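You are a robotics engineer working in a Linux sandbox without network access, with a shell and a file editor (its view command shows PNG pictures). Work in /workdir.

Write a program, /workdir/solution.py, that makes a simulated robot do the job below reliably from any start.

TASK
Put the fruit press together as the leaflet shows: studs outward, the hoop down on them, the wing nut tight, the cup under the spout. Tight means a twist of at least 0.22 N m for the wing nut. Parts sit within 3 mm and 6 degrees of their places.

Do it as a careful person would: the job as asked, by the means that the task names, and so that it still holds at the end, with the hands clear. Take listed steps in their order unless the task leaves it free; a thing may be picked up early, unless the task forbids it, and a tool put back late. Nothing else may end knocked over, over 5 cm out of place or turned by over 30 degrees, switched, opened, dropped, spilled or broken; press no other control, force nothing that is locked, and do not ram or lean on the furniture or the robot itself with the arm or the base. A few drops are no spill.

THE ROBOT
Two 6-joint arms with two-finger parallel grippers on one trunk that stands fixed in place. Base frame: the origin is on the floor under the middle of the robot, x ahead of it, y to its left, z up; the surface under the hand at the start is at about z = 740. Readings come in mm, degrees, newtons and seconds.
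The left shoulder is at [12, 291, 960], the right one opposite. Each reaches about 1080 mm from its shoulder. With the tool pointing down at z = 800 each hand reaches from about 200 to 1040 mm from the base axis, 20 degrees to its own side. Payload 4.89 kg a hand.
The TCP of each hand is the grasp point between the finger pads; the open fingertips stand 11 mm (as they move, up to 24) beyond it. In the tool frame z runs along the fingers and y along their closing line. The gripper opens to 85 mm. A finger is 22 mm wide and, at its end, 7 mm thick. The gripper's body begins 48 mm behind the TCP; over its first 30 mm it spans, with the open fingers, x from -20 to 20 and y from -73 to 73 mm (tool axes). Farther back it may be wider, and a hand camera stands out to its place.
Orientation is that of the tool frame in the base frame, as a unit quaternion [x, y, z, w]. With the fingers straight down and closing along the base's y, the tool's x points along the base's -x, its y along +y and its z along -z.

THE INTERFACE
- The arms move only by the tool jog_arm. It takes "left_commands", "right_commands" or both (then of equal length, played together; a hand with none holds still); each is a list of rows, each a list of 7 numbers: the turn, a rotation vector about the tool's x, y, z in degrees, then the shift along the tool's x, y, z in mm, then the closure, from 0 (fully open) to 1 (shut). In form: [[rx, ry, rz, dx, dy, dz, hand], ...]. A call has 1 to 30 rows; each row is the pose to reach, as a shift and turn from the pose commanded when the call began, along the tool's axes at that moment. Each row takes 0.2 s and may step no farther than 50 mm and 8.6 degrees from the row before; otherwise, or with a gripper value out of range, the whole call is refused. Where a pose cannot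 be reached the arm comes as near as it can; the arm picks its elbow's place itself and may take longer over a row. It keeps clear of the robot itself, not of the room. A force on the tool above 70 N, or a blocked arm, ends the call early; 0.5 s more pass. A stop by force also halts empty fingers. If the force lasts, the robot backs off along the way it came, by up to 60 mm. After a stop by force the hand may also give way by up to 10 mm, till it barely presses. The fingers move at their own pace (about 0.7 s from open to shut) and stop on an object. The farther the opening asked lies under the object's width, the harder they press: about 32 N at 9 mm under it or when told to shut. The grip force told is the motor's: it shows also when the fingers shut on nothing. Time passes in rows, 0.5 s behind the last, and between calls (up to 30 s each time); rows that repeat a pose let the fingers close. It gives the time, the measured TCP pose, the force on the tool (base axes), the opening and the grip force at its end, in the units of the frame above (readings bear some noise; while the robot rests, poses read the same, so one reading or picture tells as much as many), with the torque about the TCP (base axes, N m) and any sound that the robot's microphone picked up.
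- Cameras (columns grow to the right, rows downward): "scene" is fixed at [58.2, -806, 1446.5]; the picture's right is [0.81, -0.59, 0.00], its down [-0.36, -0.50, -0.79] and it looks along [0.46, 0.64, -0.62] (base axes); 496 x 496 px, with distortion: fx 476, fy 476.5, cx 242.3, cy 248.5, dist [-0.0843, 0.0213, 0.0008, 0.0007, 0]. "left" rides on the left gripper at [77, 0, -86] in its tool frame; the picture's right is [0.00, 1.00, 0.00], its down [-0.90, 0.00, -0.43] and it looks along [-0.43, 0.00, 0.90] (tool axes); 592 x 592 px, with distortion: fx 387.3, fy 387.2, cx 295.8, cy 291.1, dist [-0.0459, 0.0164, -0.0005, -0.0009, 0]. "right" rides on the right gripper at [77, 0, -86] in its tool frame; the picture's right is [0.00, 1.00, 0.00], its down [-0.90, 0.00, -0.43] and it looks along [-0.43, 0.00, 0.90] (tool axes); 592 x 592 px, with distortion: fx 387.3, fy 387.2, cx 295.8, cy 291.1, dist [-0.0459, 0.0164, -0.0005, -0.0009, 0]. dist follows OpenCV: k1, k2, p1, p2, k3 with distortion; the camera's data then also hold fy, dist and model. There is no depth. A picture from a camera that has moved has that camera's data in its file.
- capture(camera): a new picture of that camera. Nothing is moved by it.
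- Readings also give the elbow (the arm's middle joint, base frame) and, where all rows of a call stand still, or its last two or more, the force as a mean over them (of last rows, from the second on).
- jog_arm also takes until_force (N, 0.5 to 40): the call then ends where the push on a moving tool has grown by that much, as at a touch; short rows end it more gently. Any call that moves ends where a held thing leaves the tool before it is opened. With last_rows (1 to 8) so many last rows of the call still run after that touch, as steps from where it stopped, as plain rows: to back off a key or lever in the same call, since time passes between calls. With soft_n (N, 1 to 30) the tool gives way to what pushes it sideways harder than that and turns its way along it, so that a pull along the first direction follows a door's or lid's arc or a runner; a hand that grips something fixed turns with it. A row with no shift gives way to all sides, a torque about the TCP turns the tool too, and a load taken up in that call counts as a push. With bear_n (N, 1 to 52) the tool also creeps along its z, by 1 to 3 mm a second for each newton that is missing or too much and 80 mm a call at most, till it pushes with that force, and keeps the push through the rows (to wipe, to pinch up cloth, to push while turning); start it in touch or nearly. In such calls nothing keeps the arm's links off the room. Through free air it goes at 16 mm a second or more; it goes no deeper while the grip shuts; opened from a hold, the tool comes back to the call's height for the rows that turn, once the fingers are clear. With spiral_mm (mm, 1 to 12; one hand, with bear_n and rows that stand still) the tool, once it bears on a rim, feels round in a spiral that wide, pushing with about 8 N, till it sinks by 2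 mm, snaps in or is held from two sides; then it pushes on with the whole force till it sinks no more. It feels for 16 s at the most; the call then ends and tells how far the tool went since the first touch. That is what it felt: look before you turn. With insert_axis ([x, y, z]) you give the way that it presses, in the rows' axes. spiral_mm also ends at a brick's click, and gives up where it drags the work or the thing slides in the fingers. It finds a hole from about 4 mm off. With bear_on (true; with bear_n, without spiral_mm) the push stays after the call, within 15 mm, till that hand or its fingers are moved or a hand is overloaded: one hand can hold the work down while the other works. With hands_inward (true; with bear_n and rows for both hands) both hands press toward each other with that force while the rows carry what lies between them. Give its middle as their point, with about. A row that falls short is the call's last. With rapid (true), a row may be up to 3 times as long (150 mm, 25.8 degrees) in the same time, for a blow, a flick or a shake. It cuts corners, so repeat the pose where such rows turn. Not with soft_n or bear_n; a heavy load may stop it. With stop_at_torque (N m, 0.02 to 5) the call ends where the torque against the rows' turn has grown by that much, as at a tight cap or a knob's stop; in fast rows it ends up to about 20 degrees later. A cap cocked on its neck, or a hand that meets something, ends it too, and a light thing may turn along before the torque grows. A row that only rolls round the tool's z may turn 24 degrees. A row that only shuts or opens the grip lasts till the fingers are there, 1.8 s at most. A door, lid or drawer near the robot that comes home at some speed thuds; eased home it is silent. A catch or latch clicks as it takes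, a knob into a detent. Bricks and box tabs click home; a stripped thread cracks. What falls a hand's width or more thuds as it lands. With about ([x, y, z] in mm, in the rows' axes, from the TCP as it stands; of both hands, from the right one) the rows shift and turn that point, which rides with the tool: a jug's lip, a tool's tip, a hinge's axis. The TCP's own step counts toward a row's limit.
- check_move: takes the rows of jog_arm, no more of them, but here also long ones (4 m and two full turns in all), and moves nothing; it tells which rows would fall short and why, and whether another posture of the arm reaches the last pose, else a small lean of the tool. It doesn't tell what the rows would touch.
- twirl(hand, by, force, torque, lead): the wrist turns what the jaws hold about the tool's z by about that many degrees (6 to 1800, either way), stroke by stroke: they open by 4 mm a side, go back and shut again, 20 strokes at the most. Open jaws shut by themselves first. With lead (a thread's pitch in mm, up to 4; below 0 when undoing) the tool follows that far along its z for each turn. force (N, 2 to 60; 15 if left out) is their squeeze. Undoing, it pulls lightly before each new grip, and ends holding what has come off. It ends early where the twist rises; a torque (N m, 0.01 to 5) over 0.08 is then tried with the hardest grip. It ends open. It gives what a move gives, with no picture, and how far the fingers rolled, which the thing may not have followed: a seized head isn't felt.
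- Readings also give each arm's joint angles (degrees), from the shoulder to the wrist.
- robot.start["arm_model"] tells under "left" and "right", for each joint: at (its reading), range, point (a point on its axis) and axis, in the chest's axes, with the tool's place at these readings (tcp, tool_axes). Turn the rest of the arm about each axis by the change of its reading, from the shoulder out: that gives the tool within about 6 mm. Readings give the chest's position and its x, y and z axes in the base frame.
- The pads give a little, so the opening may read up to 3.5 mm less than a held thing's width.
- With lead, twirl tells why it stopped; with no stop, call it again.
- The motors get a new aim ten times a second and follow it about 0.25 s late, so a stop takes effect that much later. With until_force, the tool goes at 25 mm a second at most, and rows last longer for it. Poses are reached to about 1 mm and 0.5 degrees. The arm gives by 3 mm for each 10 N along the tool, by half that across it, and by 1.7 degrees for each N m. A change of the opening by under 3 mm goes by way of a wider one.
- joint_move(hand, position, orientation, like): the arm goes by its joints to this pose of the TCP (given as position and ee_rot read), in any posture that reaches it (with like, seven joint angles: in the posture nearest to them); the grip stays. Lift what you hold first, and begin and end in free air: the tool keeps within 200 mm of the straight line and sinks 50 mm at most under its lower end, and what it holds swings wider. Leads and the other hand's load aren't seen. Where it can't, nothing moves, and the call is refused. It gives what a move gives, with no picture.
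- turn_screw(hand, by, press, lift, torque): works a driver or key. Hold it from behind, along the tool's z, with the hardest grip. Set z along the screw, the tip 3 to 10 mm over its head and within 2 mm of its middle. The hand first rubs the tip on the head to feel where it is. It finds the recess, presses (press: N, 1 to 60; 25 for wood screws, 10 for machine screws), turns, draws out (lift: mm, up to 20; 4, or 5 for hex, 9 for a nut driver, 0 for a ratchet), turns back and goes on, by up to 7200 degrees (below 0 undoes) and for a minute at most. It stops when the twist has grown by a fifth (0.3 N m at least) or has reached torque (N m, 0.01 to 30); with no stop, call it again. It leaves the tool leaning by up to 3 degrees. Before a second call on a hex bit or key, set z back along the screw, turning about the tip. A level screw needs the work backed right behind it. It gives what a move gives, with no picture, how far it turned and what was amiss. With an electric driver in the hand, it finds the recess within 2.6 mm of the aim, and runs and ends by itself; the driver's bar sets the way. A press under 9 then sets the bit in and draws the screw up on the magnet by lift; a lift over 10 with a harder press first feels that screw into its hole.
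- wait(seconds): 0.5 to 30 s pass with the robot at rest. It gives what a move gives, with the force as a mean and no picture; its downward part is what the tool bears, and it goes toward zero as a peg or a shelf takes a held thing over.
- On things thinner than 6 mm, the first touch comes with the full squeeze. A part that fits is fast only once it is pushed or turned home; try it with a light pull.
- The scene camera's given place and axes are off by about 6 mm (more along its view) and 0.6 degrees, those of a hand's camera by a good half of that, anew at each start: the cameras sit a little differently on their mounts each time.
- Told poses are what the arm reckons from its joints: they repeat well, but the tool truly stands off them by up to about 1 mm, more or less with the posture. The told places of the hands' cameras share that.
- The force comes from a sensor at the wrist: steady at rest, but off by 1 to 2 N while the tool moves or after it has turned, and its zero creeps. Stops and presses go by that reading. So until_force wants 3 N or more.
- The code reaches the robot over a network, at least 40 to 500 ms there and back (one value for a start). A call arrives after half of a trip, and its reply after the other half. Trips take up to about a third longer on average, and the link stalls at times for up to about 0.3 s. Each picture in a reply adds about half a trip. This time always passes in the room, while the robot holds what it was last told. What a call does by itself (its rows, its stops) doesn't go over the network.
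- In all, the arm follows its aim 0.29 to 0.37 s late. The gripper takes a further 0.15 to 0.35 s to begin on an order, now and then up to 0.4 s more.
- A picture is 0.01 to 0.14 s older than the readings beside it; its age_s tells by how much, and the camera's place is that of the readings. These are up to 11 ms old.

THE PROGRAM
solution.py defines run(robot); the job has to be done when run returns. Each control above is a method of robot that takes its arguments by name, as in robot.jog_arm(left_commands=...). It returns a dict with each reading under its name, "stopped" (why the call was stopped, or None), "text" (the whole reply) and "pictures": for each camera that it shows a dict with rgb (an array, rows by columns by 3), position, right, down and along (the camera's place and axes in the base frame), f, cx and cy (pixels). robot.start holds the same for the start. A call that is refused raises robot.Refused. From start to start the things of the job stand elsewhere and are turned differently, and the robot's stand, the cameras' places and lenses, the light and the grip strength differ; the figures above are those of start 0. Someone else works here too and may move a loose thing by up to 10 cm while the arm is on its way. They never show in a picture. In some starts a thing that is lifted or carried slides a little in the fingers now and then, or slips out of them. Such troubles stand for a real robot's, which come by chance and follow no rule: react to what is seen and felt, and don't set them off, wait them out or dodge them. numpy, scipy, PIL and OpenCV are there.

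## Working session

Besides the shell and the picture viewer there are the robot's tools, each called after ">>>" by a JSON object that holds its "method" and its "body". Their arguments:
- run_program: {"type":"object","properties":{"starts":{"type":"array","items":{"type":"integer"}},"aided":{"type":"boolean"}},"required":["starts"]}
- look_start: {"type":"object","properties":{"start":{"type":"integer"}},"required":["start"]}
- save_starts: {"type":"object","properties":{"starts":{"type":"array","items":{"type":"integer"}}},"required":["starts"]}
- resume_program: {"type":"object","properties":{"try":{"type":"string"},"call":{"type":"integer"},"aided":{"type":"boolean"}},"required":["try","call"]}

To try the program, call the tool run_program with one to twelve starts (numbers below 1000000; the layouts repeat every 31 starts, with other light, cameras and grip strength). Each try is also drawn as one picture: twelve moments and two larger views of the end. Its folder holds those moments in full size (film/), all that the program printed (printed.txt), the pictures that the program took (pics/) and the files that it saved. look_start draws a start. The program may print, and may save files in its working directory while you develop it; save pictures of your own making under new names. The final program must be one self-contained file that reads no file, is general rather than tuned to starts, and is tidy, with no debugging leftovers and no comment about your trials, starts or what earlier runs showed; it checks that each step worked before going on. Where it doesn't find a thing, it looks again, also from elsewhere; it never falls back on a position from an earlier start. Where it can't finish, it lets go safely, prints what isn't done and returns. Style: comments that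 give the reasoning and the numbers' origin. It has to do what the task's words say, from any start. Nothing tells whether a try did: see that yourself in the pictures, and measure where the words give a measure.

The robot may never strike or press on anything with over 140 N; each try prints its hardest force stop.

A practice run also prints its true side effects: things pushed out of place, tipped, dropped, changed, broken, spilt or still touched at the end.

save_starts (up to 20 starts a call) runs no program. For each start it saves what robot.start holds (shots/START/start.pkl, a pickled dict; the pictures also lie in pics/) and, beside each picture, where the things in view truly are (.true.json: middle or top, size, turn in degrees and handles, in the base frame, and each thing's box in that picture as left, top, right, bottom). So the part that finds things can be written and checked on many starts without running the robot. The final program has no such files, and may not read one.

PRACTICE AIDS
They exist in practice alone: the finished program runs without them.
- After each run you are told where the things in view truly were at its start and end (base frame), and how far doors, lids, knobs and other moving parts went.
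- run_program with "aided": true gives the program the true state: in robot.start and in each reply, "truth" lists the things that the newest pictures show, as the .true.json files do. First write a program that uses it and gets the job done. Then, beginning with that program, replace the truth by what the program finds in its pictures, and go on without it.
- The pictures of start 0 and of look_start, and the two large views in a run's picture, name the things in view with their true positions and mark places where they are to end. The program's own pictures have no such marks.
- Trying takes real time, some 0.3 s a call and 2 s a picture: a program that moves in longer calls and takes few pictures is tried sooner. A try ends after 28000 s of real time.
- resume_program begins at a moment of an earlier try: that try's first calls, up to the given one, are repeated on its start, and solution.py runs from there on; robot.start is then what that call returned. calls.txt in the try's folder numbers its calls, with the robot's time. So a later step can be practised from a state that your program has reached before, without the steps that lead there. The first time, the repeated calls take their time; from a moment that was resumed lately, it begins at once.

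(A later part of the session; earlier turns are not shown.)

>>> {"method": "run_program", "body": {"starts": [1118,1120,1125,1103], "aided": true}}

```text
start 1118: the program ran to its end; ended at 84 s after 43 calls; force stops 0; side effects: none; picture: runs/032_start1118/film.png
truly, at the start (base frame, mm): press base middle [613.0, -26.0, 825.0], turned -94.0 degrees; basket stave middle [437.0, 459.0, 789.0], turned -7.0 degrees; basket stave middle [498.0, 331.0, 789.0], turned -46.0 degrees; basket stave middle [320.0, 223.0, 789.0], turned 87.0 degrees; basket stave middle [564.0, 430.0, 789.0], turned 18.0 degrees; basket stave middle [369.0, -162.0, 789.0], turned -8.0 degrees; basket stave middle [509.0, 441.0, 789.0], turned -98.0 degrees; basket stave middle [464.0, 418.0, 789.0], turned 155.0 degrees; basket stave middle [340.0, 167.0, 789.0], turned -162.0 degrees; basket stave middle [515.0, 238.0, 789.0], turned 129.0 degrees; basket stave middle [513.0, 190.0, 789.0], turned 151.0 degrees; iron hoop middle [645.0, 261.0, 748.0], turned -176.0 degrees; half round board middle [388.0, -380.0, 754.0], turned -90.0 degrees; notched block middle [689.0, -261.0, 757.0], turned -135.0 degrees; plain block middle [612.0, -409.0, 757.0], turned 100.0 degrees; half round board middle [479.0, -480.0, 754.0], turned 78.0 degrees
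truly, at the end (base frame, mm): press base middle [613.0, -26.0, 825.0], turned -94.0 degrees; basket stave middle [437.0, 459.0, 789.0], turned -7.0 degrees; basket stave middle [498.0, 331.0, 789.0], turned -46.0 degrees; basket stave middle [320.0, 223.0, 789.0], turned 87.0 degrees; basket stave middle [564.0, 430.0, 789.0], turned 18.0 degrees; basket stave middle [369.0, -162.0, 789.0], turned -8.0 degrees; basket stave middle [509.0, 441.0, 789.0], turned -98.0 degrees; basket stave middle [464.0, 418.0, 789.0], turned 155.0 degrees; basket stave middle [340.0, 167.0, 789.0], turned -162.0 degrees; basket stave middle [515.0, 238.0, 789.0], turned 129.0 degrees; basket stave middle [513.0, 190.0, 789.0], turned 151.0 degrees; iron hoop middle [645.0, 261.0, 748.0], turned -176.0 degrees; half round board middle [388.0, -380.0, 754.0], turned -90.0 degrees; notched block middle [689.0, -261.0, 757.0], turned -135.0 degrees; plain block middle [612.0, -409.0, 757.0], turned 100.0 degrees; half round board middle [479.0, -480.0, 754.0], turned 78.0 degrees
iews = self.look_around(point, distance)
  File "solution.py", line 1346, in look_around
    arm = self.arm_for(point)
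  File "solution.py", line 1295, in arm_for
    return self.arms[int(point[1] < self.middle[1])]
                         ~~~~~^^^
TypeError: 'NoneType' object is not subscriptable

start 1120: the program ran to its end; ended at 78 s after 43 calls; force stops 0; side effects: none; picture: runs/032_start1120/film.png
truly, at the start (base frame, mm): press base middle [789.0, 20.0, 825.0], turned -87.0 degrees; basket stave middle [619.0, 196.0, 789.0], turned 80.0 degrees; basket stave middle [528.0, 390.0, 789.0], turned -57.0 degrees; basket stave middle [561.0, 552.0, 789.0], turned 129.0 degrees; basket stave middle [881.0, 216.0, 789.0], turned -44.0 degrees; basket stave middle [834.0, 504.0, 789.0], turned -158.0 degrees; basket stave middle [629.0, 553.0, 789.0], turned -92.0 degrees; basket stave middle [712.0, 519.0, 789.0], turned -26.0 degrees; basket stave middle [538.0, 257.0, 789.0], turned 17.0 degrees; basket stave middle [781.0, 521.0, 789.0], turned -101.0 degrees; basket stave middle [696.0, 226.0, 789.0], turned 95.0 degrees; iron hoop middle [814.0, 365.0, 748.0], turned -88.0 degrees; half round board middle [566.0, -213.0, 754.0], turned 83.0 degrees; notched block middle [839.0, -202.0, 757.0], turned -65.0 degrees; plain block middle [885.0, -341.0, 757.0], turned 162.0 degrees; half round board middle [696.0, -267.0, 754.0], turned -67.0 degrees
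truly, at the end (base frame, mm): press base middle [789.0, 20.0, 825.0], turned -87.0 degrees; basket stave middle [619.0, 196.0, 789.0], turned 80.0 degrees; basket stave middle [528.0, 390.0, 789.0], turned -57.0 degrees; basket stave middle [561.0, 552.0, 789.0], turned 129.0 degrees; basket stave middle [881.0, 216.0, 789.0], turned -44.0 degrees; basket stave middle [834.0, 504.0, 789.0], turned -158.0 degrees; basket stave middle [629.0, 553.0, 789.0], turned -92.0 degrees; basket stave middle [712.0, 519.0, 789.0], turned -26.0 degrees; basket stave middle [538.0, 257.0, 789.0], turned 17.0 degrees; basket stave middle [781.0, 521.0, 789.0], turned -101.0 degrees; basket stave middle [696.0, 226.0, 789.0], turned 95.0 degrees; iron hoop middle [814.0, 365.0, 748.0], turned -88.0 degrees; half round board middle [566.0, -213.0, 754.0], turned 83.0 degrees; notched block middle [839.0, -202.0, 757.0], turned -65.0 degrees; plain block middle [885.0, -341.0, 757.0], turned 162.0 degrees; half round board middle [696.0, -267.0, 754.0], turned -67.0 degrees
iews = self.look_around(point, distance)
  File "solution.py", line 1346, in look_around
    arm = self.arm_for(point)
  File "solution.py", line 1295, in arm_for
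    return self.arms[int(point[1] < self.middle[1])]
                         ~~~~~^^^
TypeError: 'NoneType' object is not subscriptable

start 1125: the program ran to its end; ended at 77 s after 42 calls; force stops 0; side effects: none; picture: runs/032_start1125/film.png
truly, at the start (base frame, mm): press base middle [580.0, 49.0, 825.0], turned -90.0 degrees; basket stave middle [493.0, 568.0, 789.0], turned 49.0 degrees; basket stave middle [522.0, 256.0, 789.0], turned -103.0 degrees; basket stave middle [547.0, 418.0, 789.0], turned 147.0 degrees; basket stave middle [397.0, 297.0, 799.0], turned -89.0 degrees; basket stave middle [333.0, 265.0, 789.0], turned 70.0 degrees; basket stave middle [426.0, 361.0, 799.0], turned 93.0 degrees; basket stave middle [623.0, 245.0, 789.0], turned -162.0 degrees; basket stave middle [699.0, 251.0, 789.0], turned -74.0 degrees; basket stave middle [335.0, 403.0, 789.0], turned -28.0 degrees; basket stave middle [338.0, 321.0, 789.0], turned 162.0 degrees; iron hoop middle [750.0, 419.0, 748.0], turned -108.0 degrees; half round board middle [375.0, -213.0, 754.0], turned -90.0 degrees; notched block middle [686.0, -214.0, 757.0], turned 174.0 degrees; plain block middle [498.0, -413.0, 757.0], turned 22.0 degrees; half round board middle [463.0, -236.0, 754.0], turned -87.0 degrees
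truly, at the end (base frame, mm): press base middle [580.0, 49.0, 825.0], turned -90.0 degrees; basket stave middle [493.0, 568.0, 789.0], turned 49.0 degrees; basket stave middle [522.0, 256.0, 789.0], turned -103.0 degrees; basket stave middle [547.0, 418.0, 789.0], turned 147.0 degrees; basket stave middle [397.0, 297.0, 799.0], turned -89.0 degrees; basket stave middle [333.0, 265.0, 789.0], turned 70.0 degrees; basket stave middle [426.0, 361.0, 799.0], turned 93.0 degrees; basket stave middle [623.0, 245.0, 789.0], turned -162.0 degrees; basket stave middle [699.0, 251.0, 789.0], turned -74.0 degrees; basket stave middle [335.0, 403.0, 789.0], turned -28.0 degrees; basket stave middle [338.0, 321.0, 789.0], turned 162.0 degrees; iron hoop middle [750.0, 419.0, 748.0], turned -108.0 degrees; half round board middle [375.0, -213.0, 754.0], turned -90.0 degrees; notched block middle [686.0, -214.0, 757.0], turned 174.0 degrees; plain block middle [498.0, -413.0, 757.0], turned 22.0 degrees; half round board middle [463.0, -236.0, 754.0], turned -87.0 degrees
iews = self.look_around(point, distance)
  File "solution.py", line 1346, in look_around
    arm = self.arm_for(point)
  File "solution.py", line 1295, in arm_for
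    return self.arms[int(point[1] < self.middle[1])]
                         ~~~~~^^^
TypeError: 'NoneType' object is not subscriptable

start 1103: the program ran to its end; ended at 85 s after 42 calls; force stops 0; side effects: none; picture: runs/032_start1103/film.png
truly, at the start (base frame, mm): press base middle [520.0, 194.0, 825.0], turned -90.0 degrees; basket stave middle [279.0, 587.0, 789.0], turned -30.0 degrees; basket stave middle [329.0, 705.0, 789.0], turned 116.0 degrees; basket stave middle [362.0, 346.0, 789.0], turned -150.0 degrees; basket stave middle [308.0, 360.0, 789.0], turned 156.0 degrees; basket stave middle [479.0, 703.0, 789.0], turned 137.0 degrees; basket stave middle [588.0, 663.0, 789.0], turned 90.0 degrees; basket stave middle [633.0, 399.0, 789.0], turned -107.0 degrees; basket stave middle [491.0, 413.0, 789.0], turned 128.0 degrees; basket stave middle [447.0, 482.0, 789.0], turned 106.0 degrees; iron hoop middle [676.0, 529.0, 748.0], turned 179.0 degrees; half round board middle [339.0, -133.0, 754.0], turned -102.0 degrees; notched block middle [618.0, -7.0, 757.0], turned -78.0 degrees; plain block middle [525.0, -96.0, 757.0], turned 179.0 degrees; half round board middle [461.0, -117.0, 754.0], turned 87.0 degrees; notched block middle [486.0, -317.0, 757.0], turned 95.0 degrees
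truly, at the end (base frame, mm): press base middle [520.0, 194.0, 825.0], turned -90.0 degrees; basket stave middle [279.0, 587.0, 789.0], turned -30.0 degrees; basket stave middle [359.0, 760.0, 789.0], turned 9.0 degrees; basket stave middle [329.0, 705.0, 789.0], turned 116.0 degrees; basket stave middle [362.0, 346.0, 789.0], turned -150.0 degrees; basket stave middle [308.0, 360.0, 789.0], turned 156.0 degrees; basket stave middle [479.0, 703.0, 789.0], turned 137.0 degrees; basket stave middle [588.0, 663.0, 789.0], turned 90.0 degrees; basket stave middle [633.0, 399.0, 789.0], turned -107.0 degrees; basket stave middle [491.0, 413.0, 789.0], turned 128.0 degrees; basket stave middle [447.0, 482.0, 789.0], turned 106.0 degrees; iron hoop middle [676.0, 529.0, 748.0], turned 179.0 degrees; half round board middle [339.0, -133.0, 754.0], turned -102.0 degrees; notched block middle [618.0, -7.0, 757.0], turned -78.0 degrees; plain block middle [525.0, -96.0, 757.0], turned 179.0 degrees; half round board middle [461.0, -117.0, 754.0], turned 87.0 degrees
iews = self.look_around(point, distance)
  File "solution.py", line 1346, in look_around
    arm = self.arm_for(point)
  File "solution.py", line 1295, in arm_for
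    return self.arms[int(point[1] < self.middle[1])]
                         ~~~~~^^^
TypeError: 'NoneType' object is not subscriptable
```

```bash
cd /workdir && ls && ls dev src && wc -l src/* && cat dev/x11.py && cat dev/build.sh && cat dev/sum.sh
```

```text
__pycache__
dev
pics
runs
shots
solution.py
src
start0
tmp
dev:
arm0.py
basic.py
build.sh
c_view_old.py
e1.py
e2.py
e3.py
e4.py
e5.py
ed.py
fl.py
last.sh
lib.py
meas.py
mont.py
n.sh
par.sh
rp.py
sum.sh
x1.py
x10.py
x11.py
x2.py
x3.py
x4.py
x5.py
x6.py
x7.py
x8.py
x9.py
xr.py
z_dev.py

src:
a_geom.py
b_parts.py
c_view.py
d_find.py
e_arm.py
f_bench.py
g_plan.py
h_job.py
   279 src/a_geom.py
   163 src/b_parts.py
   265 src/c_view.py
   312 src/d_find.py
   137 src/e_arm.py
   258 src/f_bench.py
   243 src/g_plan.py
   536 src/h_job.py
  2193 total
# practice only: lay parts upside down, then let the program set them upright again
def experiment(robot):
    job=Job(robot); b=job.bench; P=job.planner; b.explore(); snapshot(job)
    rng=np.random.default_rng(int(abs(b.middle[0])*1000))
    def put(thing,rest):
        rest=shift(*-apply(rest,thing.shape.centre)[:2],-Body(thing.shape,rest).bottom)@rest
        for k in range(3):
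            job.move=m=P.best_move([thing],[shift(*s)@turn(Z,y)@rest for s in P.free_spots(thing) for y in range(0,360,30)])
            if not m: note('cannot put',thing.kind.name); return
            if job.approach(m): break
        job.pick(m); job.set_down(m.arm,m.place); b.things.remove(thing); b.take_stock(thing.centre)
    plan=[(PLATE,[turn(Y,110)]),(NUT,[turn(X,rng.choice([95,115]))]+[turn(X,170)]*int(rng.random()<.4)),(CUP,[turn(Y,83),turn(Y,178)]),(BOARD,[turn(Y,112)])]
    for kind,rests in plan:
        seats=[s for ss in STEPS for s in ss if s.kind is kind][:1]
        try:
            for rest in rests: snapshot(job); put(b.all(kind)[0],rest)
        except (Trouble,IndexError) as t: note('TROUBLE in put',t); job.recover()
        note('START',kind.name)
        def choose(seats):
            for t in b.loose(kind):
                if not t.stands: return P.move_aside(t,[]) or P.drag(t),None
            return None,None
        job.choose=choose; n=0
        while n<12:
            try:
                snapshot(job)
                if sum(t.stands for t in b.loose(kind))==kind.count:
                    b.take_stock(job.focus,260)
                    if sum(t.stands for t in b.loose(kind))==kind.count: note('UPRIGHT',kind.name); break
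                n+=2*(job.advance(seats) or .5)
            except Trouble as t: note('TROUBLE',t); job.recover(); n+=1
    job.stand_back()
_lf=Job.lay_flat
def _lf2(s,arm):
    z=arm.pose[2,3]; _lf(s,arm); note('  layflat',arm.pose[2,3]-z,arm.stopped,arm.force); arm.look()
Job.lay_flat=_lf2
#!/bin/bash
# dev build: src + recorder (+ experiment file)
cd /workdir; { for f in src/[a-z]_*.py; do cat $f; echo; echo; done; cat dev/z_dev.py; [ -n "$1" ] && cat "$@"; } > solution.py; python -m py_compile solution.py && python -m pyflakes solution.py 2>/dev/null | head
#!/bin/bash
for d in /workdir/runs/$1_start*; do echo "== ${d##*start} tq $(grep '  torque' $d/notes.txt | tail -3 | awk '{printf "%s ",$3}') nut $(grep '  nut' $d/notes.txt | tail -1 | cut -d' ' -f6-) pecks $(grep -c peck $d/notes.txt) w $(grep '  weight' $d/notes.txt | awk '{printf "%s:%s ",$1,$3}') $(grep END $d/notes.txt | cut -d' ' -f3-6)"; grep -E "TROUBLE|no move|gone|EXC|REFUSED" $d/notes.txt | sed 's/TROUBLE//; s/the .* arm stopped short: stopped in//; s/; the comm.*//' | cut -c1-70 | head -12 | tr '\n' ';'; echo; done
```

```bash
cd /workdir && cat src/h_job.py
```

```text
# --------------------------------------------------------------------------
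# The job
# --------------------------------------------------------------------------

class Seat:
    """Where a part belongs, in the press's frame.

    `rim` is how far above its seat the part can first catch on something,
    `stop` how far above it the hand's way down ends, and `aside` is where it
    comes down, in its own axes, to pass the spindle or the spout. From
    `outlook` above the rim the camera sees enough of the press, and `play` is
    about what the fit leaves.
    """

    def __init__(self, kind, pose, rim, stop=0.0, aside=(0, 0), outlook=12, play=1):
        self.kind, self.pose, self.rim, self.stop, self.aside = kind, pose, rim, stop, aside
        self.outlook, self.play = outlook, play


# The leaflet's steps, in its order.
STEPS = [
    [Seat(BOARD, turn(Z, yaw) @ shift(0, 0.5, TRAY_FLOOR), 18, aside=(0, 12)) for yaw in (0, 180)],
    [Seat(NOTCHED, shift(x, 0, 78), 14, aside=(x / 5, 0)) for x in (-28, 28)],
    [Seat(PLAIN, turn(Z, 90) @ shift(x, 0, 104), 8, aside=(x / 5, 0)) for x in (28, -28)],
    [Seat(PLATE, shift(z=138), SPINDLE_TOP - 138)],
    [Seat(STAVE, socket, SOCKET_TOP - TRAY_FLOOR) for socket in SOCKETS],
    # Only a finger's corner fits between two staves; past their bevels the hoop slides down by itself.
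    [Seat(HOOP, shift(z=130), 32, stop=24.5)],
    [Seat(NUT, shift(z=156), SPINDLE_TOP - 156, stop=10.6)],  # there its thread meets the spindle's
    [Seat(CUP, CUP_SEAT, 3, aside=(22, 0), outlook=60, play=2)],
]
# How far a held part may be off: level with the pads, across them, and upward.
HELD = (1.2, 0.8, 0.5, 0.5, 1.0, 0.4)
SLID = (3, 1.0, 3, 1.5, 3.0, 0.6)
SAGGING = (1.5, 1.0, 1, 4.0, 4.0, 3.0)  # the hoop's weight prises the fingers a little apart
# Where to try, round by round, when a part catches on a rim: level with the pads, which is
# how it can swing unseen, and across them. The tightest fit leaves 0.6 mm a side.
PECKS = [[(0, 0), (1, 0), (-1, 0)],
         [(0, 0), (0, 1), (0, -1), (2, 0), (-2, 0)],
         [(0, 0), (3, 0), (-3, 0), (1, 1), (-1, -1), (1, -1), (-1, 1), (4, 0), (-4, 0)]]
NUT_PLAY = 20  # by so much the fingers open around the nut
SNUG, TIGHT = 0.12, 0.27  # N m; the task asks for 0.22, and the reading is good to about 0.03
DRIFT = 0.25  # N m; by so much the reading may drift over a turn of the wrist
PULL, HOLD_DOWN = 19.0, 48.0  # N; the pads slip at about 27, and the rack levers against the hand that holds it
TRIES = 13  # for each part; a look that changes the plan counts as half a try, and a search of the whole table as three


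def screwed(degrees):
    """The nut's motion on the spindle's M12 thread, whose pitch is 1.75 mm."""
    return shift(z=-1.75 * degrees / 360) @ turn(Z, -degrees)


class Job:
    def __init__(self, robot):
        self.robot = robot
        self.bench = Bench(robot)
        self.planner = Planner(self.bench)
        self.move = None  # the one under way
        self.focus = None  # where things may have changed if it fails
        self.torque, self.tight = 0.0, False  # of the wing nut

    # ---- taking a part

    def approach(self, move):
        """Look at the part from just above; tell whether it lies as the move was planned for."""
        bench, arm, thing = self.bench, move.arm, move.pick.thing
        thing.pose, self.focus = move.pick.pose, thing.centre
        tool = thing.pose @ move.grip.frame
        arm.opening = OPEN
        bench.travel(arm, shift(*55 * away(tool)) @ tool)
        view = arm.look()
        settle(thing, [view], bench.things, STANDING if thing.kind.fold else ROUND, (10, 4, 3))
        note("pick", arm.name, thing.kind.name, move.grip.width, "tilt %.0f" % angle(tool[:3, 2], -Z), (thing.pose - move.pick.pose)[:2, 3], thing.support, thing.lead)
        if thing.support < SEEN:
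            bench.things.remove(thing)
            raise Trouble(f"the {thing.kind.name} is not where it was")
        distance, turned = gap(thing.pose @ move.grip.frame, tool)
        return distance < 3 and turned < 5

    def grasp(self, arm, thing, grip, opening):
        tool = thing.pose @ grip.frame
        arm.fingers(opening)
        arm.move(shift(*28 * away(tool)) @ tool, 15)
        arm.move(tool, 4, until_force=TOUCH)
        arm.fingers(grip.width - 10)  # the hardest grip
        note("  width", arm.width, grip.width)
        if not arm.gripping or not -4 < arm.width - grip.width < 2:
            arm.fingers(opening)
            raise Trouble(f"the fingers missed the {thing.kind.name}")

    def pick(self, move):
        arm, thing = move.arm, move.pick.thing
        self.grasp(arm, thing, move.grip, move.pick.opening)
        # The closing fingers centre the part between them.
        off = apply(inverse(arm.pose), (thing.pose @ move.grip.frame)[:3, 3])
        arm.load, arm.hold = thing, shift(off[0], 0, off[2]) @ inverse(move.grip.frame)
        for rack in self.bench.all(RACK):
            if thing.clearance(rack, 2) < 1 and self.wedged(arm, 3.5):
                return self.pull_free(arm, rack)
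        arm.move(shift(z=20) @ arm.pose, 7)

    def wedged(self, arm, lift):
        """Lift the part; if the rack, which weighs 2.4 N, comes along by one end at least, lower it again and tell so."""
        start, before = arm.pose, arm.weigh()
        arm.move(shift(z=lift) @ start, 1)
        heavy = arm.weigh() - before > 0.9
        note("  weight", -arm.force[2] - before)
        if heavy:
            arm.move(start, 1)
        return heavy

    def pull_free(self, arm, rack):
        """Ease the part out with a steady pull, while the other hand holds the rack down."""
        helper, start, free = self.bench.other(arm), arm.pose, False
        way = self.planner.hold_down(helper, rack)
        if way is None:  # as a last resort, see whether the part only rubs on the rails
            free = arm.load.stuck and not self.wedged(arm, 19)
        else:
            helper.opening = 0
            self.bench.go(helper, way[0])
            helper.move(way[1], 10)
            helper.jog(line(helper.pose, shift(z=-10) @ way[2], 2), until_force=TOUCH)
            if abs(helper.pose[2, 3] - way[2][2, 3]) < 14:  # in the channel, or on one of its rails
                helper.jog([helper.pose] * 10, bear_n=HOLD_DOWN, bear_on=True, insert_axis=(-helper.pose[2, :3]).tolist())
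                for _ in range(30):
                    goal = shift(z=min(6, (PULL + arm.force[2]) / STIFFNESS)) @ arm.pose
                    steady = arm.jog(line(arm.pose, goal, 1) + [goal] * 12) and arm.gripping
                    if not steady or arm.pose[2, 3] > start[2, 3] + 22:
                        free = steady and arm.force[2] > -TOUCH
                        break
            if not free:
                arm.fingers(arm.width + 10)
            for pose in way[1::-1]:
                helper.jog(line(helper.pose, pose, 10))
        if not free:
            arm.load.stuck, arm.load.pose = True, start @ arm.hold
            self.release(arm, arm.width + 10)
            raise Trouble("a part is stuck in the rack")

    def drag(self, move):
        """Draw a lying part along under the shut fingertips: they grip it better than the table does."""
        arm, thing = move.arm, move.pick.thing
        tool, self.focus = thing.pose @ move.grip.frame, thing.centre
        arm.opening = 0
        self.bench.travel(arm, shift(z=50) @ tool)
        arm.move(shift(z=10) @ tool, 10)
        if not arm.jog(line(arm.pose, shift(z=-5) @ tool, 1.3), until_force=TOUCH):
            arm.move(shift(z=-1) @ arm.pose)  # about 8 N in all
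            arm.jog(line(arm.pose, move.place.pose @ inverse(move.pick.pose) @ arm.pose, 4), until_force=20)
        thing.pose = move.place.pose
        self.release(arm, 0)
        self.bench.take_stock(thing.centre, 230)

    def sight_load(self, arm, view, felt=False):
        """See how the part sits in the hand.

        One picture hardly tells a part that hangs lower from one that has swung, so
        a slide must fit clearly better; unless the part's height has just been felt.
        """
        thing, things, up = arm.load, self.bench.things, away(arm.pose)
        pivot, before = arm.pose @ shift(z=15), arm.pose @ arm.hold
        pivot[:3, 0], pivot[:3, 2] = np.cross(pivot[:3, 1], up), up
        loose = SAGGING if thing.kind is HOOP else SLID
        guesses = [(0, 0, HELD, 6)] + [(drop, swung, loose, 12) for drop in ((0,) if felt or thing.kind is HOOP else (0, 4, 9))
                                       for swung in (0, 4, -4, 9, -9, 16, -16)]
        fits = []
        for drop, swung, play, reach in guesses:
            thing.pose = pivot @ shift(z=-drop) @ turn(Y, swung) @ inverse(pivot) @ before
            fit([thing], [view], things, (*play[:2], 0.1, *play[3:]) if felt else play, (reach, 4, 3), pivot)
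            slide = (inverse(pivot) @ thing.pose @ inverse(before) @ pivot)[:3, 3]  # never upward
            doubt = 0.07 * (play is SLID) + 0.006 * gap(thing.pose, before)[0] + 0.04 * max(0, slide[2] - 1)
            fits.append((support(thing, [view], things) - doubt * (0.3 if felt else 1), thing.pose))
        share, thing.pose = max(fits, key=lambda each: each[0])
        note("  load", untwist(inverse(pivot) @ thing.pose @ inverse(before) @ pivot), share, fits[0][0], "SLID" * bool(share > fits[0][0]))
        if share < SEEN - 0.05:
            thing.pose = before
            raise Trouble(f"the {thing.kind.name} has shifted in the hand")
        arm.hold = inverse(arm.pose) @ thing.pose

    # ---- putting it down

    def release(self, arm, opening):
        arm.load = None
        arm.fingers(opening)
        goal = shift(*50 * away(arm.pose)) @ arm.pose
        arm.jog(line(arm.pose, self.bench.raised(arm, goal, 0), 12))
        arm.fingers(OPEN)

    def set_down(self, arm, end, look=True):
        """Put the load down at one end of a move, feeling for what bears it."""
        self.bench.travel(arm, shift(z=30) @ end.pose @ inverse(arm.hold))
        if look:
            self.sight_load(arm, arm.look())
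        self.focus = arm.load.centre
        tool = end.pose @ inverse(arm.hold)
        arm.move(shift(z=20) @ tool, 5)
        arm.jog(line(arm.pose, shift(z=-5) @ tool, 1.3), until_force=TOUCH)
        arm.load.pose, arm.load.studied = end.pose, False
        if leans(end.pose):
            self.lay_flat(arm)
        self.release(arm, end.opening)

    def lay_flat(self, arm):
        """Lower a part that leans on its edge as far as the fingers can go: it swivels between the pads."""
        part, start = arm.load, arm.pose
        heights = part.cloud[:, 2]
        edge = part.cloud[heights < heights.min() + 0.3].mean(0)
        pinch = apply(start, (fingertip(arm.width) - 8) * Z)
        falling, rising = rotvec(swing(part.pose[:3, 2], Z)), rotvec(swing(start[:3, 2], -Z))
        poses = (shift(*apply(about(edge, turn(falling, k)), pinch) - pinch) @ about(pinch, turn(rising, k / 2)) @ start
                 for k in np.linspace(0, 1, 20))
        poses = list(itertools.takewhile(lambda pose: arm.hand(pose).bottom > TABLE + 1.5 and self.planner.feasible(arm, pose), poses))
        if abs(unit(falling) @ start[:3, 1]) > 0.9:  # else it lies on the lower finger, and slides off that
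            arm.jog(poses, until_force=20)
        part.pose = upright(about(edge, turn(falling)) @ start @ arm.hold)

    def peck(self, arm, seat, tool, from_above=True):
        """Lower the load till it touches; tell how far above the end of its way that is."""
        if from_above:  # coming down twice takes up the joints' play
            arm.follow(line(arm.pose, tool(seat.rim + 11), 5) + [tool(seat.rim + 7.5)])
            arm.move(tool(seat.rim + 5))
        else:
            arm.move(tool(seat.rim + 3.3), 2, until_force=TOUCH)
        # Short rows keep the push under 10 N, though the stop comes a row late.
        arm.jog(line(arm.pose, tool(seat.stop - 2.5), max(1.3, (seat.rim - seat.stop + 7.5) / 20)), until_force=TOUCH)
        if not arm.gripping:
            raise Trouble(f"the {seat.kind.name} has left the hand")
        return arm.pose[2, 3] - tool(seat.stop)[2, 3]

    def insert(self, move, seat, spin):
        """Take the load to its seat, turned by `spin` about its own axis, and keep hold of it."""
        bench, arm = self.bench, move.arm

        def tool(x, y, z):
            return bench.press.pose @ seat.pose @ shift(x, y, z) @ spin @ inverse(arm.hold)

        bench.travel(arm, tool(*seat.aside, seat.rim + 18))
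        self.focus = arm.load.centre
        depth, felt = seat.rim - seat.stop, seat.kind is CUP
        if felt:  # the cup passes between ring and spout with 3 mm to spare each way
            arm.hangs_lower(self.peck(arm, seat, functools.partial(tool, *seat.aside)) - depth)
            arm.move(tool(*seat.aside, seat.rim + seat.outlook), 5)
        for pecks in PECKS:
            view = arm.look()
            if not bench.sight_press([view]):
                self.focus = None
                raise Trouble("the press is not where it was")
            self.sight_load(arm, view, felt)
            if not self.planner.feasible(arm, tool(0, 0, seat.stop)):
                raise Trouble(f"the {seat.kind.name} has shifted in the hand")
            if any(seat.aside):
                arm.move(tool(*seat.aside, seat.rim + 3), 5)
            pads = turn(Z, heading((inverse(bench.press.pose @ seat.pose) @ arm.pose)[:, 1]) - 90)
            for x, y in seat.play * np.array(pecks) @ pads[:2, :2].T:
                height = self.peck(arm, seat, functools.partial(tool, x, y), seat.kind is not CUP)
                note("  peck", x, y, (arm.pose - tool(x, y, seat.stop))[:3, 3], bool(arm.stopped))
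                if height < min(6.5, 0.55 * depth):
                    return
                arm.move(shift(z=3) @ arm.pose)
                # A touch higher up than the rim tells by how much the part has slid down.
                felt = height > depth - 1.5
                if height > depth + 1.5:
                    arm.hangs_lower(height - depth)
                    break
            arm.move(tool(*seat.aside, seat.rim + 3), 5)
            arm.move(tool(*seat.aside, seat.rim + seat.outlook), 5)
        raise Trouble(f"the {seat.kind.name} does not go in")

    def sits(self, thing, seat, within=2.3):
        """Whether the thing is well within the task's 3 mm and 6 degrees of the seat; the nut, whether it is on the thread."""
        off = inverse(self.bench.press.pose @ seat.pose) @ thing.pose
        if thing.kind is NUT:
            off = shift(z=-np.clip(off[2, 3], 0, seat.stop)) @ turn(Z, -heading(off[:, 0])) @ off
        spin = wrap(heading(off[:, 0]), 360 / thing.kind.fold) if thing.kind.fold else 0
        centre = thing.shape.centre
        return norm(apply(off, centre) - centre) < within and np.hypot(angle(off[:3, 2], Z), spin) < 4.5

    def check(self, arm, thing, seat):
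        bench, view = self.bench, arm.look()
        off = inverse(bench.press.pose @ seat.pose) @ thing.pose
        bench.sight_press([view])
        goal = thing.pose = bench.press.pose @ seat.pose @ turn(Z, heading(off[:, 0]))
        thing.lead = min(thing.lead, 1)
        settle(thing, [view], bench.things, (2, 2, 0.5, 1, 1, 3), (8, 4, 3))
        note("  sits", untwist(inverse(goal) @ thing.pose), thing.support, thing.lead)
        if thing.support < SEEN or not self.sits(thing, seat):
            raise Trouble(f"the {thing.kind.name} does not sit right")
        thing.seat = seat

    def centre_hoop(self, hoop, seat):
        """Push the hoop to the middle with the side of the shut fingers: the staves can lean enough to leave it 3 mm off."""
        home = (self.bench.press.pose @ seat.pose)[:3, 3]
        beside = shift(*home) @ turn(Z, heading(hoop.centre - home)) @ shift(HOOP.shape.size[0] / 2 + 11, 0, 8)
        out = shift(*12 * beside[:3, 0])
        tools = [beside @ turn(X, tilt) @ turn(Z, yaw) @ DOWN @ shift(z=-fingertip(0)) for tilt in (0, 20, -20) for yaw in (0, 180)]
        cost, arm, tool = min(((self.planner.strain(arm, out @ tool), arm, tool) for arm in self.bench.arms for tool in tools
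                               if self.bench.clearance(arm, out @ tool, [Body(hand_shape(0), out @ tool)]) > 4),
                              key=lambda each: each[0], default=(np.inf, None, None))
        if cost == np.inf:
            return False
        arm.opening, self.focus = 0, home
        self.bench.travel(arm, shift(z=50) @ out @ tool)
        arm.move(out @ tool, 5, until_force=TOUCH)
        arm.jog(line(arm.pose, tool, 1.3), until_force=TOUCH)
        arm.move(out @ tool)
        self.release(arm, 0)
        self.check(arm, hoop, seat)
        return True

    # ---- the wing nut

    def stroke(self, arm, nut, pose, grip):
        """For how many rows the arm can screw the nut on from that pose."""
        hand = hand_shape(round(grip.width + NUT_PLAY), round(grip.width))
        for k in range(45):
            tool = pose @ screwed(k * ROW_TURN) @ grip.frame
            if min(arm.slack(tool), arm.slack(shift(z=50) @ tool)) < 3:
                break
            if k % 3 == 0 and self.bench.clearance(arm, tool, [Body(hand, tool)], [nut], 3) < 3:
                break
        return k - 1

    def twist(self, arm, nut, frame, rows):
        """Turn the held nut by so many rows, or till it is tight, and let go."""
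        def torque():  # about the spindle
            return arm.torque[2] + np.cross((arm.pose - self.bench.press.pose)[:3, 3], arm.force)[2] / 1000

        pose, start = arm.pose @ inverse(frame), torque()
        end = inverse(self.bench.press.pose @ nut.seat.pose) @ pose @ screwed(rows * ROW_TURN)
        turns = [pose @ screwed(k * ROW_TURN / 2) @ frame for k in range(1, 2 * rows + 1)]
        if end[2, 3] > 1.2:  # twice what the nut's height may be off
            arm.jog(turns[1::2], stop_at_torque=SNUG + DRIFT)
        elif not arm.jog(turns, stop_at_torque=SNUG):  # a stop comes late, so slower here
            # On the plate, the pads slip round the hub till a wing meets a finger; then
            # the torque grows by 0.1 N m a degree. So go on in small steps, reading it at rest.
            for _ in range(45):
                step = arm.pose @ inverse(frame) @ turn(Z, -1.5) @ frame
                if torque() - start > TIGHT + 0.08 or self.planner.strain(arm, step) == np.inf:
                    break
                arm.follow([step])
                note("    ~tq", torque() - start, arm.posture(arm.pose)[5])
        note("  stroke", rows, arm.stopped, torque() - start, arm.force, arm.posture(arm.pose)[5])
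        held, nut.pose = torque(), arm.pose @ inverse(frame)
        arm.fingers(arm.width + NUT_PLAY)
        # The sensor's zero drifts as the wrist turns, so the true torque is what goes when the fingers open.
        self.torque = held - torque()
        note("  torque", self.torque)
        self.release(arm, arm.opening)

    def start_nut(self, move, seat):
        """Set the nut on the spindle, with the wrist wound back, and turn it till the thread holds it."""
        arm, nut = move.arm, move.pick.thing
        top = self.bench.press.pose @ seat.pose @ shift(z=seat.stop)
        rows, yaw = max((self.stroke(arm, nut, top @ turn(Z, yaw), move.grip), yaw) for yaw in range(0, 360, 15))
        self.insert(move, seat, turn(Z, yaw))
        arm.move(shift(z=-1.5) @ arm.pose)  # about 5 N, so that the thread takes
        arm.load, nut.seat = None, seat
        self.twist(arm, nut, inverse(arm.hold), rows)

    def sight_nut(self, nut, view):
        """See how the wings stand; tell how far the nut still has to go down."""
        bench, fits = self.bench, []
        height = np.clip((inverse(bench.press.pose @ nut.seat.pose) @ nut.pose)[2, 3], 0, nut.seat.stop)
        if not bench.sight_press([view]):
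            self.focus = None
            raise Trouble("the press is not where it was")
        home = bench.press.pose @ nut.seat.pose
        for yaw in range(0, 180, 15):
            nut.pose = home @ shift(z=height) @ turn(Z, yaw)
            settle(nut, [view], bench.things, (0.3, 0.3, 3, 0.5, 0.5, 10), (10, 4, 3))
            fits.append((nut.support, inverse(home) @ nut.pose))
        share, off = max(fits, key=lambda each: each[0])
        note("  nut", height, off[:3, 3], share)
        if share < SEEN:
            bench.things.remove(nut)
            raise Trouble("the wing nut is not on the spindle")
        nut.pose = home @ shift(z=max(0, off[2, 3])) @ turn(Z, heading(off[:, 0]))
        return off[2, 3]

    def tighten(self, nut):
        """Screw the nut down stroke by stroke, with a look and a new grip for each."""
        bench, arm = self.bench, min(self.bench.arms, key=lambda arm: norm(arm.base - nut.centre))
        self.focus = nut.centre
        near = norm(arm.pose[:3, 3] - nut.centre) < 90
        view = arm.look() if near else bench.look_at(arm, nut.centre, 200, 0, 30)
        for _ in range(30):
            if self.sight_nut(nut, view) < 2.3 and self.torque > TIGHT:
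                self.tight = True
                return
            # Where reach is short, the fingers take the round hub aslant, and askew of
            # the wings; if even so the wings are in the way, they take the wings' tips.
            options = [Grip(turn(Z, yaw + skew) @ shift(z=height) @ turn(Y, tilt) @ DOWN @ shift(z=-fingertip(width)), width,
                            cost + abs(tilt) / 50) for yaw in (0, 180) for tilt in (0, 12, -12, 25, -25)
                       for skew, width, height, cost in ((0, 24.6, 8, 0), (25, 24.6, 8, 0.25), (-25, 24.6, 8, 0.25), (90, 57.4, 13, 4))]
            lengths = [self.stroke(arm, nut, nut.pose, grip) for grip in options]
            rows, grip = max(zip(lengths, options), key=lambda each: each[0] / (1 + each[1].cost))
            if rows < 1:
                raise Trouble("the wing nut is out of reach")
            bench.travel(arm, shift(z=50) @ nut.pose @ grip.frame)
            self.grasp(arm, nut, grip, grip.width + NUT_PLAY)
            self.twist(arm, nut, grip.frame, rows)
            view = arm.look()
        raise Trouble("the wing nut does not get tight")

    # ---- the steps

    def goals(self, seat):
        goal = self.bench.press.pose @ seat.pose @ shift(z=seat.stop)
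        return [goal @ turn(Z, yaw) for yaw in (range(0, 180, 20) if seat.kind is NUT else (0,))]

    def choose(self, seats):
        """The next move toward filling the seats, and the seat where it ends, if it does."""
        bench, planner = self.bench, self.planner
        parts, goals = bench.loose(seats[0].kind), self.goals(seats[0])
        parts = [part for part in parts if not part.stuck] or parts  # two hands need the room of the others
        # Whatever has fallen on the press or on one of the parts is in the way, so it goes first, from the top.
        strays = [thing for kind in PINCHES for thing in bench.loose(kind) if not thing.stands and (
            norm((thing.centre - bench.press.pose[:3, 3])[:2]) < 115
            or any(part is not thing and thing.clearance(part, 3) < 2 for part in parts))]
        for group in [[thing] for thing in sorted(strays, key=lambda thing: -thing.centre[2])] + [parts]:
            # A fallen part needs a slanted hand, so it is set in while there is most room.
            for stands, seat in [(False, seat) for seat in seats] + [(True, seats[0])]:
                choice = [part for part in group if part.stands == stands and part.kind is seat.kind]
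                if move := choice and planner.best_move(choice, self.goals(seat)):
                    return move, seat
            for thing in group:
                if move := planner.move_aside(thing, goals if thing in parts else []):
                    return move, None
            if move := next(filter(None, map(planner.drag, group)), None):
                return move, None
        return None, None

    def advance(self, seats):
        """One try at a step. It may end early, with a part better known or better placed."""
        bench = self.bench
        for thing, seat in itertools.product(bench.all(seats[0].kind), seats):
            if thing.seat is seat:
                return self.tighten(thing)
            if self.sits(thing, seat):
                thing.seat = seat
                return
            if thing.kind is HOOP and self.sits(thing, seat, 6) and self.centre_hoop(thing, seat):
                return
        self.move, _ = move, seat = self.choose(seats)
        if move is None:
            note("no move", seats[0].kind.name)
            for thing, seat in itertools.product(bench.loose(seats[0].kind), seats):
                if self.sits(thing, seat, 3):  # it cannot be bettered, and will do
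                    thing.seat = seat
                    return
            bench.take_stock_of_all(seats[0].kind)
            return 3
        arm, thing = move.arm, move.pick.thing
        if not thing.studied and (not thing.stands or thing.kind is STAVE and thing.lead < 0.5):
            thing.studied = True
            bench.take_stock(thing.centre, 230)
            note("studied", thing.centre, thing.pose[2, :3] * 10, thing.support, thing.lead)
        elif move.grip.width == 0:
            self.drag(move)
        elif self.approach(move):
            self.pick(move)
            if seat is None:
                note("  aside", move.place.pose[:3, 3], move.place.pose[2, :3])
                self.set_down(arm, move.place)
            elif seat.kind is NUT:
                self.start_nut(move, seat)
            else:
                spin = inverse(bench.press.pose @ seat.pose) @ move.place.pose
                self.insert(move, seat, turn(Z, heading(spin[:, 0])))
                self.release(arm, move.place.opening)
                self.check(arm, thing, seat)

    def empty_hands(self):
        bench = self.bench
        for arm in bench.arms:
            if arm.load and arm.gripping:
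                self.set_down(arm, self.planner.refuge(arm) or self.move.pick, look=False)
            elif arm.load:
                # It fell somewhere behind the hand, which went on while the fingers closed.
                back = self.move.pick.pose[:3, 3] - arm.pose[:3, 3]
                self.focus = np.r_[arm.pose[:2, 3] + unit(back[:2]) * min(norm(back[:2]), 80), TABLE + 40]
                bench.things.remove(arm.load)
                arm.load = None
            elif arm.opening < OPEN:
                self.release(arm, arm.width + 8 * arm.gripping)

    def recover(self):
        """After a trouble, see how things lie now."""
        self.empty_hands()
        if self.focus is None:
            self.bench.follow_press()
        else:
            self.bench.take_stock(self.focus)

    def filled(self, seat):
        return any(thing.seat is seat for thing in self.bench.things) and (seat.kind is not NUT or self.tight)

    def vacant(self, seats):
        """The seats that are still to be filled, the farthest first: it leaves the hand least choice."""
        return sorted((seat for seat in seats if not self.filled(seat)),
                      key=lambda seat: -apply(self.bench.press.pose @ seat.pose, seat.kind.shape.centre)[0])

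    def work(self):
        """Go through the steps in their order, till all are done or one has been tried too often."""
        self.bench.explore()
        troubled, tries = False, collections.Counter()
        while (seats := next(filter(None, map(self.vacant, STEPS)), None)) and tries[frozenset(seats)] < TRIES:
            try:
                if troubled:
                    self.recover()
                    troubled = False
                snapshot(self)
                tries[frozenset(seats)] += self.advance(seats) or 0.5
            except (Trouble, self.robot.Refused) as trouble:
                print(f"Trying again: {trouble}.")
                note("TROUBLE", trouble)
                troubled = True
                tries[frozenset(seats)] += 1
                if self.move:
                    self.planner.failures[self.move.arm, id(self.move.grip)] += 1

    def stand_back(self):
        self.empty_hands()
        for arm in sorted(self.bench.arms, key=lambda arm: -arm.pose[2, 3]):
            self.bench.park(arm)


def run(robot):
    job = Job(robot)
    for stage in (job.work, job.stand_back):
        try:
            stage()
        except (Trouble, robot.Refused) as trouble:
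            print(f"Giving up: {trouble}.")
    undone = [seat.kind.name for step in STEPS for seat in step if not job.filled(seat)]
    print("Not done: " + ", ".join(undone) if undone else "The press is put together.")
```

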